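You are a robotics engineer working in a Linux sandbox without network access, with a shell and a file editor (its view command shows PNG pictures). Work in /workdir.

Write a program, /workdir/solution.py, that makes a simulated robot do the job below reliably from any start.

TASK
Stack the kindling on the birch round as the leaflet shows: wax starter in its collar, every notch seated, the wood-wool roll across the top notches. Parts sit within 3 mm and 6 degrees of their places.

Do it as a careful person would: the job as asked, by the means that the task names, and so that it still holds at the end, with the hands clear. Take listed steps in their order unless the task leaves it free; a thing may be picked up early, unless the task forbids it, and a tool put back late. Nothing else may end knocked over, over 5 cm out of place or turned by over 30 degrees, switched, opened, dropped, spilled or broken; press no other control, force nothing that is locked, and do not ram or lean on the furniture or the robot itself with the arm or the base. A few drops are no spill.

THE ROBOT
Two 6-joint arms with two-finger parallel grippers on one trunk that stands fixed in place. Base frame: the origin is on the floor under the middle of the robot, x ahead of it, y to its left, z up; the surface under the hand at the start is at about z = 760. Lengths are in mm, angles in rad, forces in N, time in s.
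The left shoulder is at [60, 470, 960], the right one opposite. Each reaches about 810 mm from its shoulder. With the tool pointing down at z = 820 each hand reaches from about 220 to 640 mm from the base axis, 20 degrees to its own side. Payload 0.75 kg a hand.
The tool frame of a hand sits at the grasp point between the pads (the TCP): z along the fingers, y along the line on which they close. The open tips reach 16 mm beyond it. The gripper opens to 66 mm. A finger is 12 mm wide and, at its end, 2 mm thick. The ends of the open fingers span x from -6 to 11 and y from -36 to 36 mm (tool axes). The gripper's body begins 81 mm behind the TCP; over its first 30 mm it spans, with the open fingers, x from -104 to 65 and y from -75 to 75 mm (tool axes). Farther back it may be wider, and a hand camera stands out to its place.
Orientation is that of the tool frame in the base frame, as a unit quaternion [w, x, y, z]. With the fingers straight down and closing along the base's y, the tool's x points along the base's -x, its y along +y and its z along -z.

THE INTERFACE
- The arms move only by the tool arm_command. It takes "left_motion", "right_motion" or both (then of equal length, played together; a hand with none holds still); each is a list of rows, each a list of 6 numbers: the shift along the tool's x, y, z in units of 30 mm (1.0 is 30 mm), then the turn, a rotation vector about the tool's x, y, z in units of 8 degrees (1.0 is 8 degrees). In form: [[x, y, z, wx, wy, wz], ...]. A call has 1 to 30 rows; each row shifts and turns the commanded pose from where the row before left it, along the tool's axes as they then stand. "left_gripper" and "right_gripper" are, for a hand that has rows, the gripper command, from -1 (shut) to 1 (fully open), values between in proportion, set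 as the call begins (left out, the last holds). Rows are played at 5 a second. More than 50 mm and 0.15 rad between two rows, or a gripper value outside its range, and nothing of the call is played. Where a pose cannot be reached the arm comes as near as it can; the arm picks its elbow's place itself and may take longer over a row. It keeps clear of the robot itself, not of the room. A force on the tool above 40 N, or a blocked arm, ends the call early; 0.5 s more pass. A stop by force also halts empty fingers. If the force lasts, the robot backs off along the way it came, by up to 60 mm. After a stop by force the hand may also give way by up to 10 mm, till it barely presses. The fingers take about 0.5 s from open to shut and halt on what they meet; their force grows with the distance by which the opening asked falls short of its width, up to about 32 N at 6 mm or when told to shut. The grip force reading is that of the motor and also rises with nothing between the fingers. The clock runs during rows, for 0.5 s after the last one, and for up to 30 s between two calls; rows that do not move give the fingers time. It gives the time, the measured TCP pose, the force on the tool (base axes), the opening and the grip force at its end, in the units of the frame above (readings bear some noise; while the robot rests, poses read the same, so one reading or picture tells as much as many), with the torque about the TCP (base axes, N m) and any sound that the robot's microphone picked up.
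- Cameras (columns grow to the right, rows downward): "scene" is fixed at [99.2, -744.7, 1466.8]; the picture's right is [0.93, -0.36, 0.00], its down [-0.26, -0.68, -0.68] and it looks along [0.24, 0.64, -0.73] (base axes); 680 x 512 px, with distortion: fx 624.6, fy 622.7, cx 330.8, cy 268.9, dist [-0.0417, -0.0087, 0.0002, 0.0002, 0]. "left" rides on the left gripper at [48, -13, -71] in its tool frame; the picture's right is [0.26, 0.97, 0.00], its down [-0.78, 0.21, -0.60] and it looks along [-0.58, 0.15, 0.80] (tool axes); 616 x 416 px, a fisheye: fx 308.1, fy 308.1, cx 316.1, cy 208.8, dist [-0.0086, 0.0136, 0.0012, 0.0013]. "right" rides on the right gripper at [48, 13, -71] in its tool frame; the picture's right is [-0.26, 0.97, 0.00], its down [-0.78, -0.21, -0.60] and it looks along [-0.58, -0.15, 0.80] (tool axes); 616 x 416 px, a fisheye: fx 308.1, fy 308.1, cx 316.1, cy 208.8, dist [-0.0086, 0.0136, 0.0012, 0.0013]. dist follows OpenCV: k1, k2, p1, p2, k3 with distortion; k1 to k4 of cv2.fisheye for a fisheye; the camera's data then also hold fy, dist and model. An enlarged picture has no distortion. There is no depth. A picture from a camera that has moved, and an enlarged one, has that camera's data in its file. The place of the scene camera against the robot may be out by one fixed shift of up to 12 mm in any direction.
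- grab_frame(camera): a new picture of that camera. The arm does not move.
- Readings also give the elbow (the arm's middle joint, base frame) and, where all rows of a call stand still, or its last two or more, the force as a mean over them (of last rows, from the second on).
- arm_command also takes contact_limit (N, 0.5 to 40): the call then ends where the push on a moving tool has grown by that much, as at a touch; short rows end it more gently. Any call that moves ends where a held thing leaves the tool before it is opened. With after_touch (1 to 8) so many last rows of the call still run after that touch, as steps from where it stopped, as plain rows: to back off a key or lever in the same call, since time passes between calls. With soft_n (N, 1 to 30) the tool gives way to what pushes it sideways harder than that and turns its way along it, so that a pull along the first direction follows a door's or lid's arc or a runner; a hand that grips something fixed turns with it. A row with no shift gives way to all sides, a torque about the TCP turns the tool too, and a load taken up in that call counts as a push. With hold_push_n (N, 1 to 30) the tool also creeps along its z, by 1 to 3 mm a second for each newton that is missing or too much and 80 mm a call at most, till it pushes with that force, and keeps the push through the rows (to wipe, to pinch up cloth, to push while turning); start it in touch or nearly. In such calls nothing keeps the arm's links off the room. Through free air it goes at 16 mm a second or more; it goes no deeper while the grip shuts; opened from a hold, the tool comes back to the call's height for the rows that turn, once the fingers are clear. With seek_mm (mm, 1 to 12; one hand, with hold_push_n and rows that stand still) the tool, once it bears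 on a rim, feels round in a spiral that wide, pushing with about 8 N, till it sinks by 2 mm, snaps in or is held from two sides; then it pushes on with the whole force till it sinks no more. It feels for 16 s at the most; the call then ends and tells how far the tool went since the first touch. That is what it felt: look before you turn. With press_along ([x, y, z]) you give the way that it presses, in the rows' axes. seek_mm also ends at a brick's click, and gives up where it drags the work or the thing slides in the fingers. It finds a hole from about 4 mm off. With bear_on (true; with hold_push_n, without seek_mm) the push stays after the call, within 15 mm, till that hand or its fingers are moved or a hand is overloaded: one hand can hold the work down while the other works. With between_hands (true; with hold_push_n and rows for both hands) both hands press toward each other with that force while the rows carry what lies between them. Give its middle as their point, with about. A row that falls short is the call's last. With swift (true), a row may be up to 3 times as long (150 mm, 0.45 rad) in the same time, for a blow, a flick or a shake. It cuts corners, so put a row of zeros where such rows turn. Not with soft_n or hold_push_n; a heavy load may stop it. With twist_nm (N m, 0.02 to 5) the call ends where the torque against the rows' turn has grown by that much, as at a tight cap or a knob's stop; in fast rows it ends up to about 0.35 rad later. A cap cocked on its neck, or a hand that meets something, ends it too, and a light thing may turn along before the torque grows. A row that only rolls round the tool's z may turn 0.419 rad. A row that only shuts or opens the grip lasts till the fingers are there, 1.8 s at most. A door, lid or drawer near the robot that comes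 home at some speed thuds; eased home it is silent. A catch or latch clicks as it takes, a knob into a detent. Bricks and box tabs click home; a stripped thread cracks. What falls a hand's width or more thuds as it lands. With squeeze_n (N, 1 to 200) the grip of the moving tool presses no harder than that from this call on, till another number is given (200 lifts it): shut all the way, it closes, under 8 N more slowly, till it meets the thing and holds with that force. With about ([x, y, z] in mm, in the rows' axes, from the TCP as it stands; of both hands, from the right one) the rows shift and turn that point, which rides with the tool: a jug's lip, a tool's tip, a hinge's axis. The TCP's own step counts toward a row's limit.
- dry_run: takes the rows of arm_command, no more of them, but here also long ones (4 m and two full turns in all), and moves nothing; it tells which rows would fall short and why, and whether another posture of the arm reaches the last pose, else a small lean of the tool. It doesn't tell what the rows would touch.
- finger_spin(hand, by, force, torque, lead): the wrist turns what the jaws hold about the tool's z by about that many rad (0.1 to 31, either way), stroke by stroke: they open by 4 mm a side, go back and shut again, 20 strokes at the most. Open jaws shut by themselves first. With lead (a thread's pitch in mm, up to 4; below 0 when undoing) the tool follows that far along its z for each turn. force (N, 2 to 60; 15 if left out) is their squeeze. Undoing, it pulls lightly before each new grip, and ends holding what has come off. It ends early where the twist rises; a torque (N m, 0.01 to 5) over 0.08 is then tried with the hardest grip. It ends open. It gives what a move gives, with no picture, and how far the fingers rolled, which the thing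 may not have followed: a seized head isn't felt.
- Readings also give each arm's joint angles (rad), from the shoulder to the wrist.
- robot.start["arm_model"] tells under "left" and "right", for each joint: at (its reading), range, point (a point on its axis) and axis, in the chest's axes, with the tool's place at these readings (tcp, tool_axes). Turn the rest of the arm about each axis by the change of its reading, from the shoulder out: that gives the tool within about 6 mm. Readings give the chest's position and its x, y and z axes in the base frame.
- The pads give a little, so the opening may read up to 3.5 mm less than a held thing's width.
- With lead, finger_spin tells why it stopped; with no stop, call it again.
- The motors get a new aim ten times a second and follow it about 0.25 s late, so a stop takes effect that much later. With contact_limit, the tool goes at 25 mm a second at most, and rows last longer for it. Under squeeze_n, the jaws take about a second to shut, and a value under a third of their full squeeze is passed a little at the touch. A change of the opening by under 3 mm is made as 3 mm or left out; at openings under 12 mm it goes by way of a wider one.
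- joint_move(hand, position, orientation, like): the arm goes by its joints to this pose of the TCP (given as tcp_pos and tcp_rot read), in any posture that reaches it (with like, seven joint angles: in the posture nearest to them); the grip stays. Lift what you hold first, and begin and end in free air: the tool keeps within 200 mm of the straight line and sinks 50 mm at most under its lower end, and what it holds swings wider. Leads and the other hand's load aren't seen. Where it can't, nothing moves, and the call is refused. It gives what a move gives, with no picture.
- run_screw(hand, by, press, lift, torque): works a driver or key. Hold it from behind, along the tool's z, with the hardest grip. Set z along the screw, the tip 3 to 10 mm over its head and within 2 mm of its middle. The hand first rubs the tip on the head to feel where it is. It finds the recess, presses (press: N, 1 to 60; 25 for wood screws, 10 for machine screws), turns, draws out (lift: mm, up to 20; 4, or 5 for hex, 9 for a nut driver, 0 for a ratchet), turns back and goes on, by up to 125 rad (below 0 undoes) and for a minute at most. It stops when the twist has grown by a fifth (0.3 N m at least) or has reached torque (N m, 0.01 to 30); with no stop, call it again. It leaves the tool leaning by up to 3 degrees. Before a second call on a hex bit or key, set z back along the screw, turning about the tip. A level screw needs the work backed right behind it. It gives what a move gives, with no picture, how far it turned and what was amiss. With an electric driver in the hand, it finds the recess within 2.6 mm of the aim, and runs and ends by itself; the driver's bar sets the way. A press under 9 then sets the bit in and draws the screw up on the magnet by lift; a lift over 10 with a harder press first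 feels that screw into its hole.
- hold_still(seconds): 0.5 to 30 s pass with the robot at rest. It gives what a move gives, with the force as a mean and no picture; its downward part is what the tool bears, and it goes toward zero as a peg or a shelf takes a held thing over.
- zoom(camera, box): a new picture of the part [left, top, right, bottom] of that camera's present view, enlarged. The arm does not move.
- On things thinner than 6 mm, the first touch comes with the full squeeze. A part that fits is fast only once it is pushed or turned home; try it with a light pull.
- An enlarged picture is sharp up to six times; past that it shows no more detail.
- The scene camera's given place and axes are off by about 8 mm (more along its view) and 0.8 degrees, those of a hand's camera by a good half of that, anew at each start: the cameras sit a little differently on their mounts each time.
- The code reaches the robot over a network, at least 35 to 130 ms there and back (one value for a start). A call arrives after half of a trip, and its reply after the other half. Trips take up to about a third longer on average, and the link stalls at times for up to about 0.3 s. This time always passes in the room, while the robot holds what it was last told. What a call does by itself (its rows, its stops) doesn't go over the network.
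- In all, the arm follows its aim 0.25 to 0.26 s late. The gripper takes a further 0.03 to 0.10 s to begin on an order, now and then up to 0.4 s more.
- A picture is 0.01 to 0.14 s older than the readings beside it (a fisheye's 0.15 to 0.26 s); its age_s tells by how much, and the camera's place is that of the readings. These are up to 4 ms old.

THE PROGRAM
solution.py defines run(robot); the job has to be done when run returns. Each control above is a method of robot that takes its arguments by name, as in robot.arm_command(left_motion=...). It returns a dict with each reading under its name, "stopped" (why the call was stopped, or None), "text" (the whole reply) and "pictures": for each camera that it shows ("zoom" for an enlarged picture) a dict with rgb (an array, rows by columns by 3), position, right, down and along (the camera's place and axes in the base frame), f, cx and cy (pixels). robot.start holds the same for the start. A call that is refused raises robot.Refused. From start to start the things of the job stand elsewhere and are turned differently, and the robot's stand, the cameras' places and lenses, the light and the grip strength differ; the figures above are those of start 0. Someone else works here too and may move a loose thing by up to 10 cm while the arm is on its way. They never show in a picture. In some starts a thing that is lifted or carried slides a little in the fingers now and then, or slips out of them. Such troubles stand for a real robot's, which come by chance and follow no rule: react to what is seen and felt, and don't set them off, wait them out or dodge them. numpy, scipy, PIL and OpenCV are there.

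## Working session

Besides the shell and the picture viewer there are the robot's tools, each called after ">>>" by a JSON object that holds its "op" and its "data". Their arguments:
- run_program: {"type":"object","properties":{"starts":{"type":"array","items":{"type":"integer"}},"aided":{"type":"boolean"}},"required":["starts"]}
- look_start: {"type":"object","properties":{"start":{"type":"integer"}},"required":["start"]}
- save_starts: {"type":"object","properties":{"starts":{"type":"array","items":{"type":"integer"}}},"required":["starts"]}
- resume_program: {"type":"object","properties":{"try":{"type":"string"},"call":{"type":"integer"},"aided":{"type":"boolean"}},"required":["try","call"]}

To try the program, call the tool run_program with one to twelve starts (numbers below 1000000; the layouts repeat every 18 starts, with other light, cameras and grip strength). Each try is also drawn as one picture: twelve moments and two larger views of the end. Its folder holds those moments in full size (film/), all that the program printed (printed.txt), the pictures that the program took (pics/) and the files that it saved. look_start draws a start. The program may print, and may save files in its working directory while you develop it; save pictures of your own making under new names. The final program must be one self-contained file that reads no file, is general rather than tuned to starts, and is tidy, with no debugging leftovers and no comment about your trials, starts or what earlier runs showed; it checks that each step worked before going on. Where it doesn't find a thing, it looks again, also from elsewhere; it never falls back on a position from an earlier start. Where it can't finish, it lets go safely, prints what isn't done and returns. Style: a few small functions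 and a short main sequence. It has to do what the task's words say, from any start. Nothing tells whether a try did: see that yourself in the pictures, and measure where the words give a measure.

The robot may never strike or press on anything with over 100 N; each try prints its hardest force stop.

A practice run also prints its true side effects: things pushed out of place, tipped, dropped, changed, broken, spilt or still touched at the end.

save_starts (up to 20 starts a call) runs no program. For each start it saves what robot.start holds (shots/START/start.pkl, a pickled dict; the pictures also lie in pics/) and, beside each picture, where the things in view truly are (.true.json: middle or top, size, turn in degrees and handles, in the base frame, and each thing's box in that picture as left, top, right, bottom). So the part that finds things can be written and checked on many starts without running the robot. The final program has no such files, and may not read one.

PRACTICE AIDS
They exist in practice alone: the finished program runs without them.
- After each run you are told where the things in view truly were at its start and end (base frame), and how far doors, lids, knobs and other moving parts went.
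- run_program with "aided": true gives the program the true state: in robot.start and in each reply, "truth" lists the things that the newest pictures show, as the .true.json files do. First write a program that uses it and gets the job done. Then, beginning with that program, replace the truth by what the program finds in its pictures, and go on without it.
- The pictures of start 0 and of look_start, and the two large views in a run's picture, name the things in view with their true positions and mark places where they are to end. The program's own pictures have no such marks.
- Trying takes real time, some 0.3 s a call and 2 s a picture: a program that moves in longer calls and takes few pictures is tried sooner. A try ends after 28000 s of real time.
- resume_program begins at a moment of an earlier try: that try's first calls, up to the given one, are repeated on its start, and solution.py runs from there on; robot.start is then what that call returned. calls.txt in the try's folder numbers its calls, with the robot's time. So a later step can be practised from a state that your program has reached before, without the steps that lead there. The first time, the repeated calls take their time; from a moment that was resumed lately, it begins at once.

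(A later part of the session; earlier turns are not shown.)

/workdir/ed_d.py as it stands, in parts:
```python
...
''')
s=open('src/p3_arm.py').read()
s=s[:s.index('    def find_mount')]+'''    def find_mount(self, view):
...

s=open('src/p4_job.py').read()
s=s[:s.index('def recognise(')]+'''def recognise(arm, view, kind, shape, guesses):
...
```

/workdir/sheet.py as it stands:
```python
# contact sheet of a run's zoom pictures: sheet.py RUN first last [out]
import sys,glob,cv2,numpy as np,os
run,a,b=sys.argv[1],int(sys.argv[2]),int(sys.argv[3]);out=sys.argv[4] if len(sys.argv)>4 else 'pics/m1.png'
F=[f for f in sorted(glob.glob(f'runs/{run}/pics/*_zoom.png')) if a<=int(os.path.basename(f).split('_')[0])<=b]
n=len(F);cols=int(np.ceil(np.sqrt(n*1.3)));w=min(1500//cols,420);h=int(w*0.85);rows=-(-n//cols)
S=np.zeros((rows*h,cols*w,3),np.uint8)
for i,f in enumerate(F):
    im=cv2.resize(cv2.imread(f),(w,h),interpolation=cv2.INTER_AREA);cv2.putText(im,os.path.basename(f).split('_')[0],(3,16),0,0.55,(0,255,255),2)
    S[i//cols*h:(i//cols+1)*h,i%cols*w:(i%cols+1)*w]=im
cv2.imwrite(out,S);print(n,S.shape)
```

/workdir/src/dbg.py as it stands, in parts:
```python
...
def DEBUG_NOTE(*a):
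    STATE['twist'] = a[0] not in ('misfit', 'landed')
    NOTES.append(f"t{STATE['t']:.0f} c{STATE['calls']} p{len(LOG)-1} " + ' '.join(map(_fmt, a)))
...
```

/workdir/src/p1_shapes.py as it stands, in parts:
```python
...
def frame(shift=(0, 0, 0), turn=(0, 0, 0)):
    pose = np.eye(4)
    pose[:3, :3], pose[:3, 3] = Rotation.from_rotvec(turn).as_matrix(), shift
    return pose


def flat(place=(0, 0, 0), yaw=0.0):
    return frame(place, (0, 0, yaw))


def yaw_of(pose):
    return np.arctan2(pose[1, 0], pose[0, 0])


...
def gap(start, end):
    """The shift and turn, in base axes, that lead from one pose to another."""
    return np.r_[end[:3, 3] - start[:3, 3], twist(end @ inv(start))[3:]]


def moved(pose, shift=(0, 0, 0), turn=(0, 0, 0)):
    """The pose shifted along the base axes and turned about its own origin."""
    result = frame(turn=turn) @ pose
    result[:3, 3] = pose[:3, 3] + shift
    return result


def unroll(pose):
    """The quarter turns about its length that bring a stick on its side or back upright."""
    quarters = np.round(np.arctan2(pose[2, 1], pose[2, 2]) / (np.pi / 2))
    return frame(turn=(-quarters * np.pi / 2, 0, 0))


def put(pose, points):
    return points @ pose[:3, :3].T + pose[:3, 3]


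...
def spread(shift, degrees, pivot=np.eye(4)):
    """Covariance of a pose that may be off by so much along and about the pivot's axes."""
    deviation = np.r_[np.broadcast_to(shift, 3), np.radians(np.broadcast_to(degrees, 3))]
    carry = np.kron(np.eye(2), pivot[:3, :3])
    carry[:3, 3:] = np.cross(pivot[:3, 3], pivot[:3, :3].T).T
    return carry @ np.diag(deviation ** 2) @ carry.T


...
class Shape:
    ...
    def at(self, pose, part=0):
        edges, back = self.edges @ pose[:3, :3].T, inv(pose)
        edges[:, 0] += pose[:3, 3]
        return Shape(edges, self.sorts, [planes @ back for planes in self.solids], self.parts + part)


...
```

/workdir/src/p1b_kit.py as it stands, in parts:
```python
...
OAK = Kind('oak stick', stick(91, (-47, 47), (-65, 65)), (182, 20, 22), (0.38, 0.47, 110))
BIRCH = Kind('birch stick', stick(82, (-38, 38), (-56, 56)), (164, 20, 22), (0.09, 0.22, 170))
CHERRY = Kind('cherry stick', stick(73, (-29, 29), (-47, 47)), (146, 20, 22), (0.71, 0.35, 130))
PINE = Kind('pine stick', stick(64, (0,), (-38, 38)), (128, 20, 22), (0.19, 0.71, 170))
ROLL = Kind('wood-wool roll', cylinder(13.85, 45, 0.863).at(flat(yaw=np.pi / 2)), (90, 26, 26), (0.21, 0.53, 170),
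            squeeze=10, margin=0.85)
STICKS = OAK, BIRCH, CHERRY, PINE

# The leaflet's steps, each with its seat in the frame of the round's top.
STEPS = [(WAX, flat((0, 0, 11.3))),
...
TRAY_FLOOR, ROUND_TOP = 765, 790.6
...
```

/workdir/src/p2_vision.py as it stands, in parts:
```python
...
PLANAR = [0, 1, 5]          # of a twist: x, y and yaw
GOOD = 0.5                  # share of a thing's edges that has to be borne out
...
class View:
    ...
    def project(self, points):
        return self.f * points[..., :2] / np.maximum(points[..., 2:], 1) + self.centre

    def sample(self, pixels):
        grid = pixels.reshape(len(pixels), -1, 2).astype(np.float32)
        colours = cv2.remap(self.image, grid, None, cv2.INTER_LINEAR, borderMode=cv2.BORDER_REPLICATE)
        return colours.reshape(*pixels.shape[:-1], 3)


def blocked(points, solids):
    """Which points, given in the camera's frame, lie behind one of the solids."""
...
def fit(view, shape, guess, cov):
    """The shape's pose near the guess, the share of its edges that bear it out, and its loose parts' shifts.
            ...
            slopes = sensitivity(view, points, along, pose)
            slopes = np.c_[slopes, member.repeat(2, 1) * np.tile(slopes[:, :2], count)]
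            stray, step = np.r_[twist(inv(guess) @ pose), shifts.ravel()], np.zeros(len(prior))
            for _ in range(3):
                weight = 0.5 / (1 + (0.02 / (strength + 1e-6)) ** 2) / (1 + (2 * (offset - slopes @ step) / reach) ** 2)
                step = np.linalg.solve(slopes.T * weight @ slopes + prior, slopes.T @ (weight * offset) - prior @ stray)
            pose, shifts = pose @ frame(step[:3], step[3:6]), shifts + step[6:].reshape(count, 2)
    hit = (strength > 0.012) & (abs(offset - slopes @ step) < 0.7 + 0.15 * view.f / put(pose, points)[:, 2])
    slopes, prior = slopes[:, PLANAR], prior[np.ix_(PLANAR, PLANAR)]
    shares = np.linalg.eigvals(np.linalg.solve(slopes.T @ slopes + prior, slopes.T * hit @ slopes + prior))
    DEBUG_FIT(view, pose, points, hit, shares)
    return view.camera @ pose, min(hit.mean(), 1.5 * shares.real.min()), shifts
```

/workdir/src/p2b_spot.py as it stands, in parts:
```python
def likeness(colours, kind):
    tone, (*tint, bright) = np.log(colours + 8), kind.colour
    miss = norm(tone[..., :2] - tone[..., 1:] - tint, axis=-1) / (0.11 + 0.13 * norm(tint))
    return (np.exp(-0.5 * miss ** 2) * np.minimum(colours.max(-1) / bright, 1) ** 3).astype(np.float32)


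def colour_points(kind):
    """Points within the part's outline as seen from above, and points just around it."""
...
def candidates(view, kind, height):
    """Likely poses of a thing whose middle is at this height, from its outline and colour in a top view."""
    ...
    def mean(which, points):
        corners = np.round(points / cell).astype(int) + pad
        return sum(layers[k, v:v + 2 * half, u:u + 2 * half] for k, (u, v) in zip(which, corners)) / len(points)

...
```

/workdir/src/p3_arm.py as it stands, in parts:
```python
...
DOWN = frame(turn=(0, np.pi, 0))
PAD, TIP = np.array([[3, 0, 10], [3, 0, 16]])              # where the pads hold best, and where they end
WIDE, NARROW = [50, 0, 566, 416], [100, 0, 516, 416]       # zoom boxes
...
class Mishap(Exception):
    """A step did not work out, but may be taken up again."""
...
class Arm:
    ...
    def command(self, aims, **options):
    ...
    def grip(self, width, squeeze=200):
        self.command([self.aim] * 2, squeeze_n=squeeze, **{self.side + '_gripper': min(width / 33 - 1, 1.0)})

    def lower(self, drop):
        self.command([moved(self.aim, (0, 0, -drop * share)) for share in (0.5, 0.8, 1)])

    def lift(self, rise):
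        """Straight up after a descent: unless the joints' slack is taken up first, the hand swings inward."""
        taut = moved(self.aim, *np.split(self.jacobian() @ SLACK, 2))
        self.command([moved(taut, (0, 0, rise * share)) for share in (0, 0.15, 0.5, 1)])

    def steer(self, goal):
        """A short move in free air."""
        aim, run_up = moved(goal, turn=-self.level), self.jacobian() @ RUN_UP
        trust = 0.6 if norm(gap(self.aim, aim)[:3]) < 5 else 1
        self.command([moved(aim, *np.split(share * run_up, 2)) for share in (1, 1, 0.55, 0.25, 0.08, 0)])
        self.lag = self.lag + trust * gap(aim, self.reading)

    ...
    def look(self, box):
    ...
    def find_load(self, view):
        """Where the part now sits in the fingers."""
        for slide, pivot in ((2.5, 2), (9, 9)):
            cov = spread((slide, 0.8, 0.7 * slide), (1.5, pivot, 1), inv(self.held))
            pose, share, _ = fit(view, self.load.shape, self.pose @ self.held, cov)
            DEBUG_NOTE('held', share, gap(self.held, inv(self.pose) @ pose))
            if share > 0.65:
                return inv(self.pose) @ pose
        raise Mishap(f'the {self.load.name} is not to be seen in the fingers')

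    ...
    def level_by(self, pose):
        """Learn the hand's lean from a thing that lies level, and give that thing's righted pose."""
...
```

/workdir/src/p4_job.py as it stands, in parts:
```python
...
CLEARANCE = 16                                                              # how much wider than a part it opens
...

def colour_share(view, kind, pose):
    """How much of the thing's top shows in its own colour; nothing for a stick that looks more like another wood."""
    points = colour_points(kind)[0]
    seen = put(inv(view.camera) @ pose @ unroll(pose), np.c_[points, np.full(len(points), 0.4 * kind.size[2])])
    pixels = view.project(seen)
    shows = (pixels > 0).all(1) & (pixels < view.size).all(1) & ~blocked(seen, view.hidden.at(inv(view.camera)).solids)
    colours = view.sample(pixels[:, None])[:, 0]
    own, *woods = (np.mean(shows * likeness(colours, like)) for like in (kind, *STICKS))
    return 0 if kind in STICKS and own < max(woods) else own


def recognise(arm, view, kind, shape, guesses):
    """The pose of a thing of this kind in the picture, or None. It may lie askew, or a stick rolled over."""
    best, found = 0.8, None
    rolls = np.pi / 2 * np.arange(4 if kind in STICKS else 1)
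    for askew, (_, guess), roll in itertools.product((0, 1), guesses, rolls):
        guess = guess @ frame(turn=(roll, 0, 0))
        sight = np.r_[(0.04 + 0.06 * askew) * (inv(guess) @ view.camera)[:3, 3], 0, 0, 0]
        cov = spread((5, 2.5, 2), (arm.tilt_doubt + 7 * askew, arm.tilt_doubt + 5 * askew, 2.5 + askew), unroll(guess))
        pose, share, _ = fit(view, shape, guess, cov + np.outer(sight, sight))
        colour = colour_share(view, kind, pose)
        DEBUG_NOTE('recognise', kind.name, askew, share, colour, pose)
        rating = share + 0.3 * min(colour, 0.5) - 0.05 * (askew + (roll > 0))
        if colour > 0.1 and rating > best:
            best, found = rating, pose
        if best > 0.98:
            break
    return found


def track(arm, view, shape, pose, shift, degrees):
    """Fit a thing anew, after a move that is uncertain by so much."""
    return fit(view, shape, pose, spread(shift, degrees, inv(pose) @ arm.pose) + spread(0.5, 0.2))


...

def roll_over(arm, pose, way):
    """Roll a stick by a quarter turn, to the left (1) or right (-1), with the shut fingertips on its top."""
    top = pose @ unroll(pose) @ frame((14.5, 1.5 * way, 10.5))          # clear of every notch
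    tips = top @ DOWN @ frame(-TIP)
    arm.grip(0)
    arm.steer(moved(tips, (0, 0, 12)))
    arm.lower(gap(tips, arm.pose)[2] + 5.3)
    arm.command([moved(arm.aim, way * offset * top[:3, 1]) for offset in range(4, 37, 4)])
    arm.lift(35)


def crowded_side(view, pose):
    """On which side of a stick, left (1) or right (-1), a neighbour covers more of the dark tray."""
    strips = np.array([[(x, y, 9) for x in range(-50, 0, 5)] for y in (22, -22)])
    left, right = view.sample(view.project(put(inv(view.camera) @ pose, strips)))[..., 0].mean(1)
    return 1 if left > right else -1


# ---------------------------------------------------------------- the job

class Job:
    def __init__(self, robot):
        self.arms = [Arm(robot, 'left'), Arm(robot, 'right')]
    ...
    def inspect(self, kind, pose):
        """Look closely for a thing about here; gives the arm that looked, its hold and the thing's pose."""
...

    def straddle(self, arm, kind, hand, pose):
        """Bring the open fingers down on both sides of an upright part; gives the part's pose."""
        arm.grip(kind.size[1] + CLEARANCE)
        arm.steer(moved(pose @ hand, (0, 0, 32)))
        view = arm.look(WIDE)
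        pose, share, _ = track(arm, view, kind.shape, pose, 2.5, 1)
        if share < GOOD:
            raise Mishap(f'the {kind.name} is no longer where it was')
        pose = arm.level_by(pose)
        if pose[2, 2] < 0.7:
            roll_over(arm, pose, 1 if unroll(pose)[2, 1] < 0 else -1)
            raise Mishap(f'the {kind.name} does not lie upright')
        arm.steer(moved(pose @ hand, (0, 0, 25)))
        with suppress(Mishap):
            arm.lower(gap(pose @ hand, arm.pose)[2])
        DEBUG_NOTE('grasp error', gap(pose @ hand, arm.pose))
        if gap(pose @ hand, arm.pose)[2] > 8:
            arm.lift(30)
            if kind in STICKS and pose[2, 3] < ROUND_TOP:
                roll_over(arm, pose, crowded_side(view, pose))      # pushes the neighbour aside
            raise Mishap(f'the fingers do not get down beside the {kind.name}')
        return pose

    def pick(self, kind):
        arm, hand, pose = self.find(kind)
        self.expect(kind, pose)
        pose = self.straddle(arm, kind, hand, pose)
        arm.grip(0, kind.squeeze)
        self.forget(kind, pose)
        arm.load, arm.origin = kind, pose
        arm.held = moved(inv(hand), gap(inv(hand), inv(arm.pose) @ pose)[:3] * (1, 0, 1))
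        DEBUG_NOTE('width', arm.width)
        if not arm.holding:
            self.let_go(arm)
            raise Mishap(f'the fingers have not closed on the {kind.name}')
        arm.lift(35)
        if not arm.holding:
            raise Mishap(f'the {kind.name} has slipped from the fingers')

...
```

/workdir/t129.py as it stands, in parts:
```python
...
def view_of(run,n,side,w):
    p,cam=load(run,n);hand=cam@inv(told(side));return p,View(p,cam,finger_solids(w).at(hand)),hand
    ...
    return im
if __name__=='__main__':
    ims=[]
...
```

View /workdir/pics/m1.png

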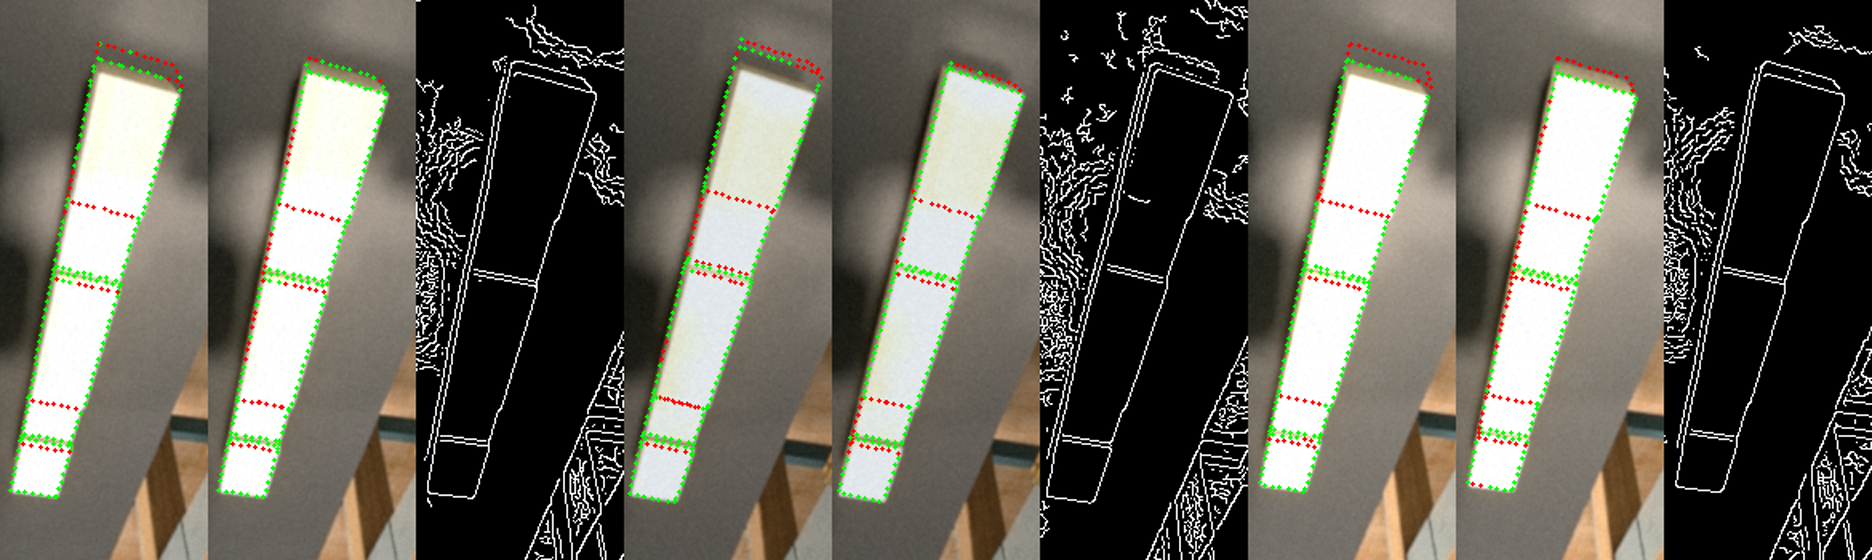

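```bash
cd /workdir && cat > t135.py <<'E'
from t129 import *
for a,n in ((154,160),(392,397),(400,406),(443,446)):
    p,v,hand=view_of('033_start129',a,'left',66);g=next(candidates(v,BIRCH,850))[1];sight=np.r_[0.04*(inv(g)@v.camera)[:3,3],0,0,0]
    g,sa,_=fit(v,BIRCH.shape,g,spread((5,2.5,2),(1.2,1.2,2.5),unroll(g))+np.outer(sight,sight));print(a,'%.2f'%sa,g[:3,3])
    p,v,hand=view_of('033_start129',n,'left',36)
    for s,d in ((2.5,1),(3.5,1),(5,1),(5,2)):
        b,sb,_=fit(v,BIRCH.shape,g,spread(s,d,inv(g)@hand)+spread(.5,.2));print('   ',n,s,d,'%.2f'%sb,b[:3,3],'tilt %.1f'%np.degrees(np.arccos(b[2,2])))
E
python t135.py; grep -h "track" runs/02[0-3]*/notes.txt runs/01[89]*/notes.txt | awk '{print $5}' | sort -n | awk '{a[NR]=$1} END{print NR,a[1],a[2],a[3],a[5],a[10],a[20],a[int(NR/2)]}'
```

```text
154 0.78 [118.6   -0.36 856.06]
    160 2.5 1 0.86 [119.61  -3.44 850.19] tilt 1.9
    160 3.5 1 0.87 [119.62  -3.44 850.16] tilt 1.9
    160 5 1 0.88 [119.62  -3.44 850.15] tilt 1.9
    160 5 2 0.87 [119.51  -3.45 850.18] tilt 2.4
392 0.70 [118.58   0.06 856.52]
    397 2.5 1 0.87 [119.92  -3.08 849.08] tilt 1.7
    397 3.5 1 0.87 [119.91  -3.07 849.03] tilt 1.7
    397 5 1 0.87 [119.91  -3.07 849.01] tilt 1.7
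    397 5 2 0.86 [119.83  -3.07 849.  ] tilt 2.1
400 0.72 [117.3   -0.95 856.23]
    406 2.5 1 0.81 [118.61  -3.5  849.89] tilt 1.7
    406 3.5 1 0.81 [118.59  -3.5  849.85] tilt 1.7
    406 5 1 0.81 [118.61  -3.5  849.82] tilt 1.7
    406 5 2 0.81 [118.44  -3.49 849.84] tilt 2.5
443 0.77 [118.57  -1.46 855.1 ]
    446 2.5 1 0.84 [119.02  -3.34 850.15] tilt 1.9
    446 3.5 1 0.83 [119.02  -3.34 850.11] tilt 1.9
    446 5 1 0.83 [119.02  -3.35 850.09] tilt 1.9
    446 5 2 0.85 [118.9   -3.36 850.12] tilt 2.5
752 0.10 0.14 0.17 0.24 0.45 0.64 0.89
```

```bash
cd /workdir && python sheet.py 033_start128 150 240 pics/m1.png
```

```text
20 (848, 1500, 3)
```

View /workdir/pics/m1.png

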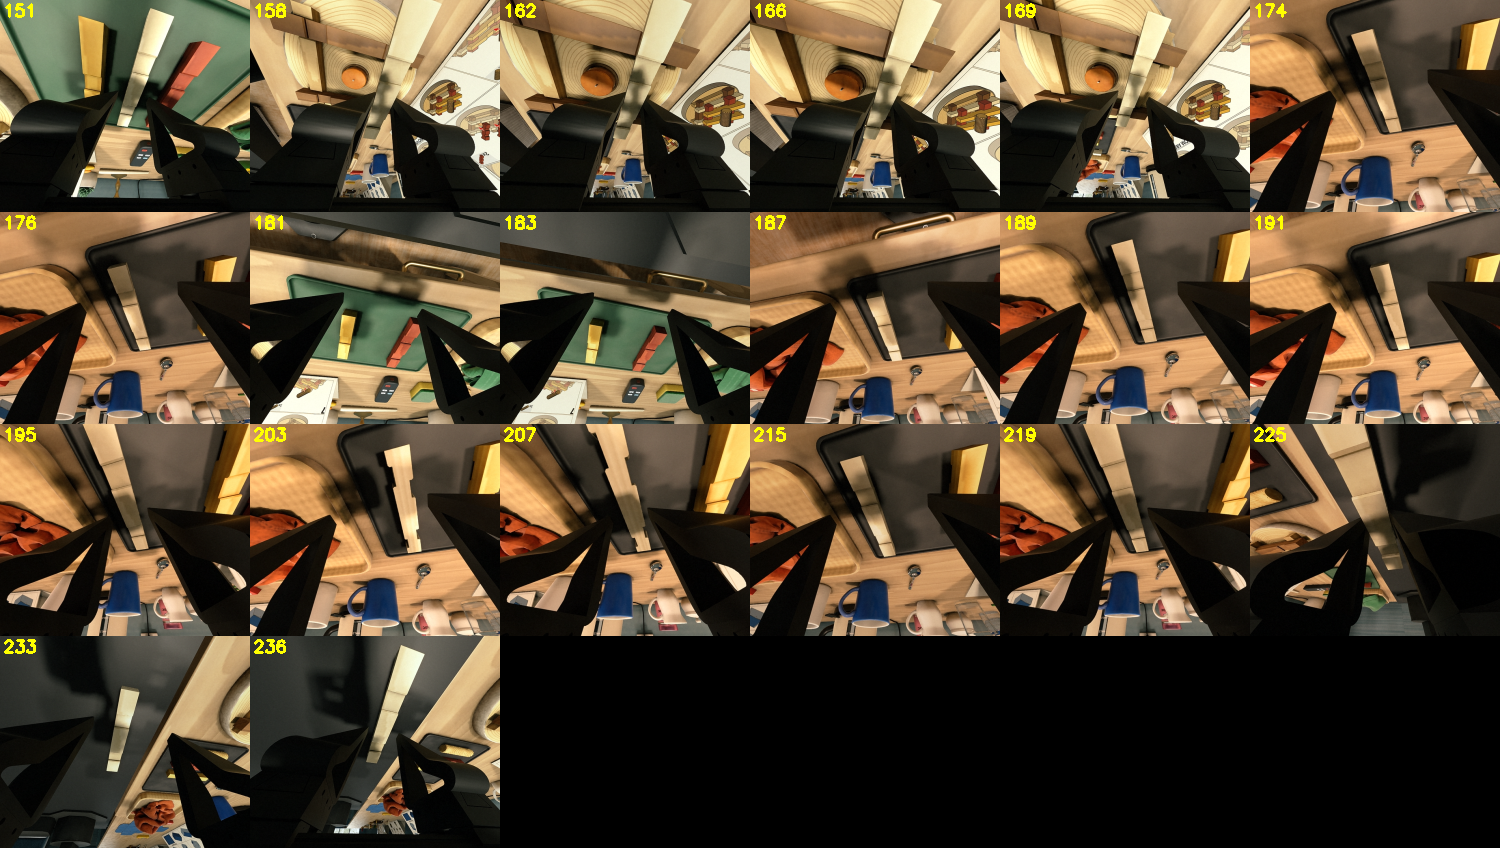

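```bash
cd /workdir && cat > t136.py <<'E'
from t129 import *
def woods(v,kind,pose):
    pts=colour_points(kind)[0];seen=put(inv(v.camera)@pose@unroll(pose),np.c_[pts,np.full(len(pts),8.8)]);px=v.project(seen)
    shows=(px>0).all(1)&(px<v.size).all(1)&~blocked(seen,v.hidden.at(inv(v.camera)).solids);col=v.sample(px[:,None])[:,0]
    t=np.log(np.median(col[shows],0)+8)
    return np.array([np.mean(shows*likeness(col,k)) for k in STICKS]),np.median(col[shows],0),t[:2]-t[1:]
if __name__=='__main__':
  for n in (174,176,189,191,215):
    p,v,hand=view_of('033_start128',n,'right',66);kind=BIRCH
    G=[g for _,g in candidates(v,kind,776) if abs(g[1,3]+266)<20 and abs(yaw_of(g))<.2][:1];g0=G[0]
    for askew,roll in itertools.product((0,1),range(4)):
        g=g0@frame(turn=(roll*np.pi/2,0,0));sight=np.r_[(0.04+.06*askew)*(inv(g)@v.camera)[:3,3],0,0,0]
        pose,share,_=fit(v,kind.shape,g,spread((5,2.5,2),(1.2+7*askew,1.2+5*askew,2.5+askew),unroll(g))+np.outer(sight,sight))
        if share>.6 or roll==0: print(n,askew,roll,'%.2f'%share,pose[:3,3],*woods(v,kind,pose))
E
python t136.py; python tcol.py 2>&1 | head -40
```

```text
174 0 0 0.90 [ 353.64 -268.9   786.16] [0.49 0.36 0.05 0.14] [198.45 158.8  112.23] [0.21 0.33]
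174 0 2 0.76 [ 369.36 -268.52  790.28] [0.49 0.36 0.06 0.14] [211.97 167.69 116.55] [0.22 0.34]
174 1 0 0.81 [ 351.24 -268.05  790.42] [0.49 0.38 0.05 0.14] [200.19 159.16 112.52] [0.22 0.33]
174 1 1 0.69 [ 353.92 -269.14  783.28] [0.5  0.36 0.05 0.14] [191.41 153.08 107.28] [0.21 0.33]
174 1 2 0.64 [ 353.53 -268.51  790.81] [0.46 0.4  0.05 0.14] [210.12 167.56 118.66] [0.22 0.33]
174 1 3 0.64 [ 353.93 -269.16  783.26] [0.5  0.37 0.05 0.14] [191.07 153.   107.32] [0.21 0.33]
176 0 0 0.90 [ 352.94 -270.12  785.04] [0.49 0.44 0.05 0.14] [210.97 167.64 118.2 ] [0.22 0.33]
176 0 1 0.73 [ 353.83 -270.32  783.05] [0.47 0.43 0.05 0.14] [210.59 167.72 117.51] [0.22 0.34]
176 0 2 0.61 [ 353.1  -270.27  785.48] [0.45 0.48 0.05 0.14] [211.16 167.85 118.29] [0.22 0.33]
176 1 0 0.91 [ 352.91 -269.98  785.09] [0.49 0.44 0.05 0.14] [211.06 167.73 118.25] [0.22 0.33]
176 1 1 0.70 [ 354.09 -270.29  783.79] [0.46 0.48 0.05 0.14] [210.81 167.72 117.81] [0.22 0.33]
176 1 2 0.63 [ 353.15 -270.44  785.45] [0.45 0.48 0.05 0.14] [211.07 167.75 118.26] [0.22 0.33]
176 1 3 0.66 [ 354.36 -270.43  782.06] [0.47 0.43 0.05 0.14] [210.67 168.15 118.09] [0.22 0.33]
189 0 0 0.99 [ 353.62 -268.96  786.19] [0.52 0.4  0.06 0.16] [210.94 167.84 118.74] [0.22 0.33]
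189 0 2 0.85 [ 371.83 -269.24  786.34] [0.52 0.42 0.07 0.16] [216.53 168.91 118.54] [0.24 0.34]
189 1 0 0.99 [ 353.61 -268.76  786.25] [0.52 0.4  0.06 0.16] [210.99 167.87 118.6 ] [0.22 0.33]
189 1 2 0.65 [ 369.36 -268.82  782.33] [0.49 0.45 0.06 0.16] [213.31 170.41 120.62] [0.22 0.33]
191 0 0 0.94 [ 353.55 -269.67  786.12] [0.51 0.45 0.06 0.16] [225.66 179.01 125.89] [0.22 0.33]
191 0 2 0.73 [ 353.72 -269.75  786.54] [0.48 0.49 0.06 0.16] [225.15 179.08 125.58] [0.22 0.34]
191 0 3 0.66 [ 355.99 -270.2   773.36] [0.52 0.46 0.06 0.18] [223.   177.39 123.96] [0.22 0.34]
191 1 0 0.94 [ 353.49 -269.43  786.24] [0.51 0.45 0.06 0.16] [225.59 179.1  125.87] [0.22 0.33]
191 1 1 0.67 [ 356.44 -270.17  779.02] [0.51 0.46 0.06 0.16] [222.8  177.72 125.5 ] [0.22 0.33]
191 1 2 0.72 [ 353.35 -269.52  786.8 ] [0.51 0.46 0.06 0.16] [225.24 179.19 125.74] [0.22 0.34]
215 0 0 0.97 [ 352.34 -269.17  785.74] [0.41 0.46 0.04 0.12] [179.48 143.98 101.24] [0.21 0.33]
215 0 2 0.81 [ 370.58 -269.55  785.65] [0.41 0.47 0.05 0.12] [196.35 155.43 109.72] [0.22 0.33]
215 1 0 0.97 [ 352.31 -269.02  785.85] [0.41 0.45 0.04 0.12] [179.73 143.86 101.15] [0.21 0.33]
215 1 1 0.73 [ 352.28 -268.83  786.8 ] [0.39 0.47 0.04 0.11] [196.72 155.86 109.56] [0.22 0.33]
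215 1 2 0.82 [ 370.51 -269.3   785.87] [0.41 0.47 0.05 0.12] [196.38 155.8  109.92] [0.22 0.33]
('birch stick', True) 64 dz [-7.   -3.74  0.    4.74  6.  ]
     1.8 0.57 1.15 0 020_start23 35
     2.25 0.6 1.01 2 022_start20 38
     2.35 0.64 1.08 2 022_start20 40
     2.45 0.56 1.04 1 020_start23 41
('cherry', False) 4 dz [-5.   -5.   -3.5  -1.06 -1.  ]
     7.6 0.44 0.83 -5 020_start20 105
     7.66 0.44 0.82 -2 020_start20 92
     7.87 0.44 0.8 -5 020_start20 82
     10.27 0.57 0.81 -1 020_start20 127
('cherry', True) 226 dz [-14.  -3.   0.   3.   9.]
     2.69 0.7 1.11 2 019_start21 85
     2.79 0.56 1.05 1 019_start21 94
     2.81 0.71 1.11 0 038_start129 17
     2.9 0.77 1.11 3 019_start21 88
('oak', False) 6 dz [749.  750.5 770.5 782.6 783. ]
     2.49 0.9 0.8 783 020_start32 55
     2.68 0.54 0.79 779 020_start32 42
     3.21 0.51 0.81 749 020_start32 157
     4.53 0.51 0.85 764 020_start32 112
('oak', True) 69 dz [-5. -5.  0.  3.  4.]
     2.89 0.59 1.11 2 019_start29 39
     3.03 0.75 1.01 3 023_start19 18
     3.17 0.68 1.13 0 021_start0 4
     3.57 0.66 1.14 -1 017_start0 16
('pine', False) 1 dz [-12. -12. -12. -12. -12.]
     5.72 0.35 0.91 -12 037_start19 73
('pine', True) 201 dz [-3. -1.  0.  4.  6.]
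     1.24 0.26 1.06 0 037_start129 53
     1.36 0.23 0.96 1 037_start129 56
     1.39 0.23 0.96 0 038_start129 37
     1.81 0.24 0.95 3 037_start129 66
108 [   0.8     0.79  320.12 -192.84  798.04    0.35    0.08    0.04    0.11]
111 [   0.66    0.51  374.75 -191.    790.42    0.54    0.16    0.07    0.18]
113 [   0.59    0.44  386.4  -204.09  776.05    0.54    0.19    0.07    0.19]
126 [   0.66    0.51  415.4  -245.98  756.48    0.5     0.09    0.06    0.2 ]
```

```bash
cd /workdir && cat > t137.py <<'E'
from t136 import *
for n in (108,111,113,126):
    p,v,hand=view_of('031_start114',n,'right',66);out=[];kind=OAK
    for askew,(s,g),roll in itertools.product((0,1),list(candidates(v,kind,776)),np.pi/2*np.arange(4)):
        g=g@frame(turn=(roll,0,0));sight=np.r_[(0.04+0.06*askew)*(inv(g)@v.camera)[:3,3],0,0,0]
        cov=spread((5,2.5,2),(1.2+7*askew,1.2+5*askew,2.5+askew),unroll(g));pose,share,_=fit(v,kind.shape,g,cov+np.outer(sight,sight))
        if share>.6:
            w=woods(v,kind,pose)[0];out.append((share+0.3*min(w[0],.5)-0.05*(askew+(roll>0)),share,askew,roll,*pose[:3,3],*w))
    for o in sorted(out)[::-1][:2]: print(n,np.array(o))
E
python t137.py
```

```text
108 [   0.8     0.79    1.      3.14  320.12 -192.84  798.04    0.35    0.08    0.04    0.11]
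108 [   0.75    0.7     0.      3.14  320.08 -184.01  807.88    0.34    0.09    0.04    0.12]
111 [   0.82    0.74    0.      0.    369.92 -167.92  775.6     0.26    0.64    0.02    0.1 ]
111 [   0.78    0.76    1.      0.    370.1  -167.31  777.28    0.24    0.58    0.02    0.09]
113 [   0.83    0.75    0.      0.    371.35 -168.21  776.35    0.29    0.61    0.03    0.1 ]
113 [   0.81    0.77    1.      0.    371.36 -168.48  776.32    0.3     0.62    0.03    0.1 ]
126 [   0.84    0.75    0.      0.    376.69 -167.69  775.65    0.31    0.6     0.03    0.1 ]
126 [   0.78    0.74    1.      0.    376.7  -167.76  775.57    0.31    0.59    0.03    0.1 ]
```

```bash
cd /workdir && python - <<'E'
def sub(f,old,new):
    s=open(f).read();assert s.count(old)==1,(f,old);open(f,'w').write(s.replace(old,new))
J='src/p4_job.py'
sub('src/p1b_kit.py',"STICKS = OAK, BIRCH, CHERRY, PINE\n","STICKS = OAK, BIRCH, CHERRY, PINE\nPALE = BIRCH, PINE, ROLL        # these turn white in an overexposed picture\n")
sub(J,'''def colour_share(view, kind, pose):
    """How much of the thing's top shows in its own colour; nothing for a stick that looks more like another wood."""
''','''def colour_shares(view, kind, pose):
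    """How much of the thing's top shows in its own colour, and, for a stick, in that of the likeliest wood."""
''')
sub(J,'''    own, *woods = (np.mean(shows * likeness(colours, like)) for like in (kind, *STICKS))
    return 0 if kind in STICKS and own < max(woods) else own
''','''    glare = colours[:, 1] > 0.95 * view.image[..., 1].max()
    own, *woods = (np.mean(shows * np.maximum(likeness(colours, like), glare * (like in PALE)))
                   for like in (kind, *STICKS))
    return own, max(woods) if kind in STICKS else own
''')
sub(J,'''        colour = colour_share(view, kind, pose)
''','''        colour, likeliest = colour_shares(view, kind, pose)
''')
sub(J,'''        rating = share + 0.3 * min(colour, 0.5) - 0.05 * (askew + (roll > 0))
''','''        rating = share + 0.3 * min(colour, 0.5) - 0.5 * (likeliest - colour) - 0.05 * (askew + (roll > 0))
''')
s=open(J).read();a=s.index('def roll_over(');b=s.index('def crowded_side')
s=s[:a]+'''def roll_over(arm, pose, way):
    """Roll a stick by a quarter turn, to the left (1) or right (-1), with the shut fingertips on its top.

    They press lightly until the stick begins to tip, and then follow it down.
    """
    top = pose @ unroll(pose) @ frame((14.5, 4.3 * way, 10.5))          # clear of every notch
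    tips, across = top @ DOWN @ frame(-TIP), way * top[:3, 1]
    arm.grip(0)
    arm.steer(moved(tips, (0, 0, 12)))
    arm.lower(gap(tips, arm.pose)[2])
    for _ in range(6):
        if gap(arm.aim, arm.pose)[2] < 2.5:
            arm.lower(1.2)
    touch = arm.pose
    for _ in range(14):
        gone, sunk = gap(touch, arm.pose)[:3] @ across, gap(arm.aim, touch)[2]
        if gone < 28:
            arm.command([moved(arm.aim, 3.5 * across - (0, 0, 4 * (gone > 1 and sunk < 14)))])
    arm.lift(35)


'''+s[b:]
a=s.index('    def straddle(');b=s.index('    def pick(')
s=s[:a]+'''    def straddle(self, arm, kind, hand, pose):
        """Bring the open fingers down on both sides of an upright part; gives the part's pose."""
        for clearance in (CLEARANCE, 6):                            # the narrow opening fits beside a close neighbour
            arm.grip(kind.size[1] + clearance)
            arm.steer(moved(pose @ hand, (0, 0, 32)))
            view = arm.look(WIDE)
            pose, share, _ = track(arm, view, kind.shape, pose, 3, 1)
            if share < GOOD:
                raise Mishap(f'the {kind.name} is no longer where it was')
            pose = arm.level_by(pose)
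            if pose[2, 2] < 0.7:
                roll_over(arm, pose, 1 if unroll(pose)[2, 1] < 0 else -1)
                raise Mishap(f'the {kind.name} does not lie upright')
            arm.steer(moved(pose @ hand, (0, 0, 25)))
            with suppress(Mishap):
                arm.lower(gap(pose @ hand, arm.pose)[2])
            DEBUG_NOTE('grasp error', gap(pose @ hand, arm.pose))
            if gap(pose @ hand, arm.pose)[2] < 8:
                return pose
            arm.lift(30)
        if kind in STICKS and pose[2, 3] < ROUND_TOP:
            roll_over(arm, pose, crowded_side(view, pose))          # pushes the neighbour aside
        raise Mishap(f'the fingers do not get down beside the {kind.name}')

'''+s[b:]
open(J,'w').write(s)
sub('src/p3_arm.py',"            if share > 0.65:\n","            if share > 0.6:\n")
E
./build.sh final; cat > t138.py <<'E'
from t129 import *
from multiprocessing import Pool
CASES=[('033_start129',n,'left',BIRCH,847) for n in (154,156,163,165,357,359,392,394,400,402,409,411,443)]+[('033_start129',n,'left',PINE,847) for n in (553,555,615,617,649,651,684,686)]\
 +[('033_start129',n,'left',k,847) for n,k in ((154,OAK),(154,PINE),(553,BIRCH),(553,ROLL),(555,CHERRY))]\
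 +[('033_start128',n,'right',k,780) for n in (174,176,189,191,203,215) for k in (BIRCH,OAK)]+[('031_start114',n,'right',OAK,776) for n in (111,113,126)]
def job(a):
    run,n,side,kind,h=a;p,v,hand=view_of(run,n,side,66)
    G=[(s,g) for s,g in candidates(v,kind,h) if not 170<g[0,3]<235]
    f=recognise(A,v,kind,kind.shape,G)
    return f'{run[-3:]} {n} {kind.name[:5]} '+('none' if f is None else f'{f[:3,3].round()} tilt {np.degrees(np.arccos(f[2,2])):.0f}')
if __name__=='__main__':
    with Pool(2) as pool: print('\n'.join(pool.map(job,CASES,1)))
E
OMP_NUM_THREADS=1 python t138.py
```

```text
994 solution.py
129 154 birch [119.  -0. 856.] tilt 1
129 156 birch none
129 163 birch none
129 165 birch none
129 357 birch [119.  -0. 856.] tilt 0
129 359 birch [120.  -2. 854.] tilt 1
129 392 birch [119.   0. 857.] tilt 0
129 394 birch none
129 400 birch none
129 402 birch [118.   0. 857.] tilt 1
129 409 birch none
129 411 birch none
129 443 birch [119.  -1. 855.] tilt 0
129 553 pine  [119.  -3. 852.] tilt 1
129 555 pine  none
129 615 pine  [119.  -3. 852.] tilt 1
129 617 pine  [121.  -3. 853.] tilt 1
129 649 pine  [119.  -3. 852.] tilt 1
129 651 pine  none
129 684 pine  [119.  -4. 852.] tilt 1
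129 686 pine  none
129 154 oak s none
129 154 pine  none
129 553 birch none
129 553 wood- [119.  11. 830.] tilt 0
129 555 cherr none
128 174 birch [ 354. -269.  786.] tilt 1
128 174 oak s [ 363. -269.  789.] tilt 2
128 176 birch [ 353. -270.  785.] tilt 1
128 176 oak s [ 362. -270.  785.] tilt 1
128 189 birch [ 354. -269.  786.] tilt 1
128 189 oak s [ 363. -269.  787.] tilt 1
128 191 birch [ 354. -270.  786.] tilt 1
128 191 oak s [ 363. -270.  786.] tilt 0
128 203 birch none
128 203 oak s [ 398. -310.  777.] tilt 2
128 215 birch [ 352. -269.  786.] tilt 1
128 215 oak s [ 361. -269.  786.] tilt 1
114 111 oak s [ 370. -168.  776.] tilt 2
114 113 oak s [ 371. -168.  776.] tilt 1
114 126 oak s [ 377. -168.  776.] tilt 2
```

```bash
cd /workdir && cat > t139.py <<'E'
from t136 import *
import inspect
from multiprocessing import Pool
src=inspect.getsource(S.fit)
src=src.replace("    slopes, prior = slopes[:, PLANAR], prior[np.ix_(PLANAR, PLANAR)]\n","""    full = slopes
    slopes, prior = slopes[:, PLANAR], prior[np.ix_(PLANAR, PLANAR)]
    s2, p2 = np.c_[slopes, slopes[:, 0] * points[:, 0]], block_diag(prior, 40 ** 2)
    EXTRA[:] = [hit.mean(), 1.5 * np.linalg.eigvals(np.linalg.solve(s2.T @ s2 + p2, s2.T * hit @ s2 + p2)).real.min()]
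""")
EXTRA=[];G=dict(vars(S));G['EXTRA']=EXTRA;exec(src,G);fit2=G['fit']
CASES=[('033_start129',n,'left',BIRCH,847,(119,-3)) for n in (154,156,163,165,357,394,400,409,411)]+[('033_start129',n,'left',PINE,847,(119,-3)) for n in (553,555,651,686)]\
 +[('033_start129',553,'left',ROLL,847,(119,-3))]\
 +[('033_start128',n,'right',k,780,(353+9*(k is OAK),-269)) for n in (174,176,189,191,215) for k in (BIRCH,OAK)]+[('031_start114',n,'right',k,776,(x-9*(k is BIRCH),-168)) for n,x in ((111,370),(113,371),(126,377)) for k in (BIRCH,OAK)]
def job(a):
    run,n,side,kind,h,xy=a;p,v,hand=view_of(run,n,side,66)
    C=list(candidates(v,kind,h));d=[norm(g[:2,3]-xy) for _,g in C];g=C[np.argmin(d)][1] if min(d)<15 else flat((*xy,h),np.pi/2*(h>800));out=f'{run[-3:]} {n} {kind.name[:5]} cand {np.argmin(d)} {min(d):3.0f}'
    for askew in (0,1):
        sight=np.r_[(0.04+.06*askew)*(inv(g)@v.camera)[:3,3],0,0,0]
        pose,share,_=fit2(v,kind.shape,g,spread((5,2.5,2),(1.2+7*askew,1.2+5*askew,2.5+askew),unroll(g))+np.outer(sight,sight))
        out+=' | %.2f hit %.2f stretch %.2f z%.0f'%(share,*EXTRA,pose[2,3])+' col %.2f %.2f'%colour_shares(v,kind,pose)
    return out
if __name__=='__main__':
    with Pool(2) as pool: print('\n'.join(pool.map(job,CASES,1)))
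E
OMP_NUM_THREADS=1 python t139.py
```

```text
129 154 birch cand 0   3 | 0.78 hit 0.78 stretch 0.83 z856 col 0.32 0.32 | 0.75 hit 0.75 stretch 0.86 z856 col 0.32 0.32
129 156 birch cand 1   4 | 0.71 hit 0.71 stretch 0.71 z854 col 0.24 0.24 | 0.73 hit 0.73 stretch 0.74 z858 col 0.32 0.32
129 163 birch cand 0   3 | 0.52 hit 0.65 stretch 0.51 z857 col 0.35 0.35 | 0.42 hit 0.64 stretch 0.22 z857 col 0.33 0.33
129 165 birch cand 0   3 | 0.69 hit 0.69 stretch 0.71 z858 col 0.30 0.30 | 0.70 hit 0.70 stretch 0.81 z863 col 0.30 0.30
129 357 birch cand 1   3 | 0.73 hit 0.75 stretch 0.73 z856 col 0.28 0.28 | 0.75 hit 0.75 stretch 0.72 z857 col 0.28 0.28
129 394 birch cand 0   5 | 0.69 hit 0.77 stretch 0.57 z857 col 0.24 0.24 | 0.64 hit 0.68 stretch 0.52 z856 col 0.23 0.23
129 400 birch cand 0   3 | 0.69 hit 0.70 stretch 0.64 z856 col 0.34 0.34 | 0.66 hit 0.69 stretch 0.63 z856 col 0.34 0.34
129 409 birch cand 0   4 | 0.67 hit 0.71 stretch 0.66 z857 col 0.33 0.33 | 0.71 hit 0.71 stretch 0.73 z857 col 0.33 0.33
129 411 birch cand 0   5 | 0.68 hit 0.68 stretch 0.68 z857 col 0.30 0.30 | 0.63 hit 0.66 stretch 0.63 z857 col 0.30 0.30
129 553 pine  cand 0   0 | 0.86 hit 0.86 stretch 0.88 z852 col 0.13 0.13 | 0.89 hit 0.89 stretch 0.93 z852 col 0.13 0.13
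129 555 pine  cand 0   2 | 0.84 hit 0.84 stretch 0.85 z852 col 0.06 0.06 | 0.85 hit 0.85 stretch 0.85 z852 col 0.06 0.06
129 651 pine  cand 0   1 | 0.86 hit 0.86 stretch 0.91 z853 col 0.05 0.05 | 0.83 hit 0.83 stretch 0.90 z853 col 0.05 0.05
129 686 pine  cand 0   1 | 0.84 hit 0.84 stretch 0.89 z853 col 0.06 0.06 | 0.83 hit 0.83 stretch 0.85 z853 col 0.06 0.06
129 553 wood- cand 3  20 | 0.36 hit 0.58 stretch 0.09 z832 col 0.27 0.27 | 0.21 hit 0.59 stretch 0.19 z828 col 0.23 0.23
128 174 birch cand 0   2 | 0.91 hit 0.91 stretch 1.33 z786 col 0.36 0.36 | 0.83 hit 0.86 stretch 0.51 z790 col 0.38 0.38
128 174 oak s cand 1   4 | 0.75 hit 0.75 stretch 0.74 z789 col 0.48 0.48 | 0.75 hit 0.75 stretch 0.37 z791 col 0.50 0.50
128 176 birch cand 0   2 | 0.91 hit 0.91 stretch 1.32 z785 col 0.44 0.44 | 0.92 hit 0.92 stretch 1.29 z785 col 0.44 0.44
128 176 oak s cand 0   3 | 0.74 hit 0.74 stretch 0.72 z785 col 0.52 0.52 | 0.76 hit 0.76 stretch 0.78 z786 col 0.52 0.52
128 189 birch cand 0   2 | 0.99 hit 0.99 stretch 1.44 z786 col 0.40 0.40 | 0.99 hit 0.99 stretch 1.46 z786 col 0.40 0.40
128 189 oak s cand 1   5 | 0.86 hit 0.86 stretch 0.82 z787 col 0.55 0.55 | 0.85 hit 0.85 stretch 0.75 z787 col 0.54 0.54
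128 191 birch cand 0   7 | 0.94 hit 0.94 stretch 1.28 z786 col 0.45 0.45 | 0.95 hit 0.95 stretch 1.27 z786 col 0.45 0.45
128 191 oak s cand 1   6 | 0.86 hit 0.86 stretch 0.77 z786 col 0.55 0.55 | 0.86 hit 0.86 stretch 0.77 z786 col 0.55 0.55
128 215 birch cand 0   1 | 0.98 hit 0.98 stretch 1.43 z786 col 0.46 0.46 | 0.97 hit 0.97 stretch 1.43 z786 col 0.45 0.45
128 215 oak s cand 2   3 | 0.81 hit 0.81 stretch 0.77 z786 col 0.45 0.45 | 0.79 hit 0.79 stretch 0.76 z787 col 0.45 0.45
114 111 birch cand 0   2 | 0.97 hit 0.97 stretch 1.35 z775 col 0.67 0.67 | 0.97 hit 0.97 stretch 1.35 z775 col 0.66 0.66
114 111 oak s cand 3   2 | 0.74 hit 0.78 stretch 0.62 z776 col 0.26 0.26 | 0.76 hit 0.78 stretch 0.75 z777 col 0.24 0.24
114 113 birch cand 0   2 | 0.95 hit 0.95 stretch 1.39 z774 col 0.67 0.67 | 0.94 hit 0.94 stretch 1.36 z774 col 0.67 0.67
114 113 oak s cand 1   3 | 0.75 hit 0.75 stretch 0.72 z776 col 0.29 0.29 | 0.77 hit 0.77 stretch 0.73 z776 col 0.30 0.30
114 126 birch cand 0   2 | 0.86 hit 0.86 stretch 0.73 z775 col 0.61 0.61 | 0.81 hit 0.81 stretch 0.63 z777 col 0.62 0.62
114 126 oak s cand 0   1 | 0.75 hit 0.75 stretch 0.69 z776 col 0.31 0.31 | 0.74 hit 0.74 stretch 0.67 z776 col 0.31 0.31
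```

```bash
cd /workdir && sed -i 's/    run,n,side,kind,h=a;/    run,n,side,kind,h=CASES[a];/; s/pool.map(job,CASES,1)/pool.map(job,range(len(CASES)),1)/' t138.py && OMP_NUM_THREADS=1 python t138.py | paste - - | column -t -s$'\t'
```

```text
bash: column: command not found
```

```bash
cd /workdir && grep -c "CASES\[a\]" t138.py && OMP_NUM_THREADS=1 python t138.py | paste -d'|' - -
```

```text
1
129 154 birch [119.  -0. 856.] tilt 1|129 156 birch [120.  -2. 854.] tilt 0
129 163 birch none|129 165 birch [118.   3. 858.] tilt 0
129 357 birch [119.  -0. 856.] tilt 0|129 359 birch [120.  -2. 854.] tilt 1
129 392 birch [119.   0. 857.] tilt 0|129 394 birch [120.   1. 857.] tilt 1
129 400 birch [117.  -1. 856.] tilt 1|129 402 birch [118.   0. 857.] tilt 1
129 409 birch [117.  -0. 857.] tilt 1|129 411 birch [117.   1. 857.] tilt 0
129 443 birch [119.  -1. 855.] tilt 0|129 553 pine  [119.  -3. 852.] tilt 1
129 555 pine  [120.  -3. 852.] tilt 1|129 615 pine  [119.  -3. 852.] tilt 1
129 617 pine  [121.  -3. 853.] tilt 1|129 649 pine  [119.  -3. 852.] tilt 1
129 651 pine  [120.  -3. 853.] tilt 1|129 684 pine  [119.  -4. 852.] tilt 1
129 686 pine  [120.  -3. 853.] tilt 1|129 154 oak s none
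129 154 pine  [119. -37. 857.] tilt 1|129 553 birch none
129 553 wood- none|129 555 cherr none
128 174 birch [ 354. -269.  786.] tilt 1|128 174 oak s [ 363. -269.  789.] tilt 2
128 176 birch [ 353. -270.  785.] tilt 1|128 176 oak s [ 362. -270.  785.] tilt 1
128 189 birch [ 354. -269.  786.] tilt 1|128 189 oak s [ 363. -269.  787.] tilt 1
128 191 birch [ 354. -270.  786.] tilt 1|128 191 oak s [ 363. -270.  786.] tilt 0
128 203 birch [ 354. -249.  786.] tilt 88|128 203 oak s [ 398. -310.  777.] tilt 2
128 215 birch [ 352. -269.  786.] tilt 1|128 215 oak s [ 361. -269.  786.] tilt 1
114 111 oak s none|114 113 oak s none
114 126 oak s none|
```

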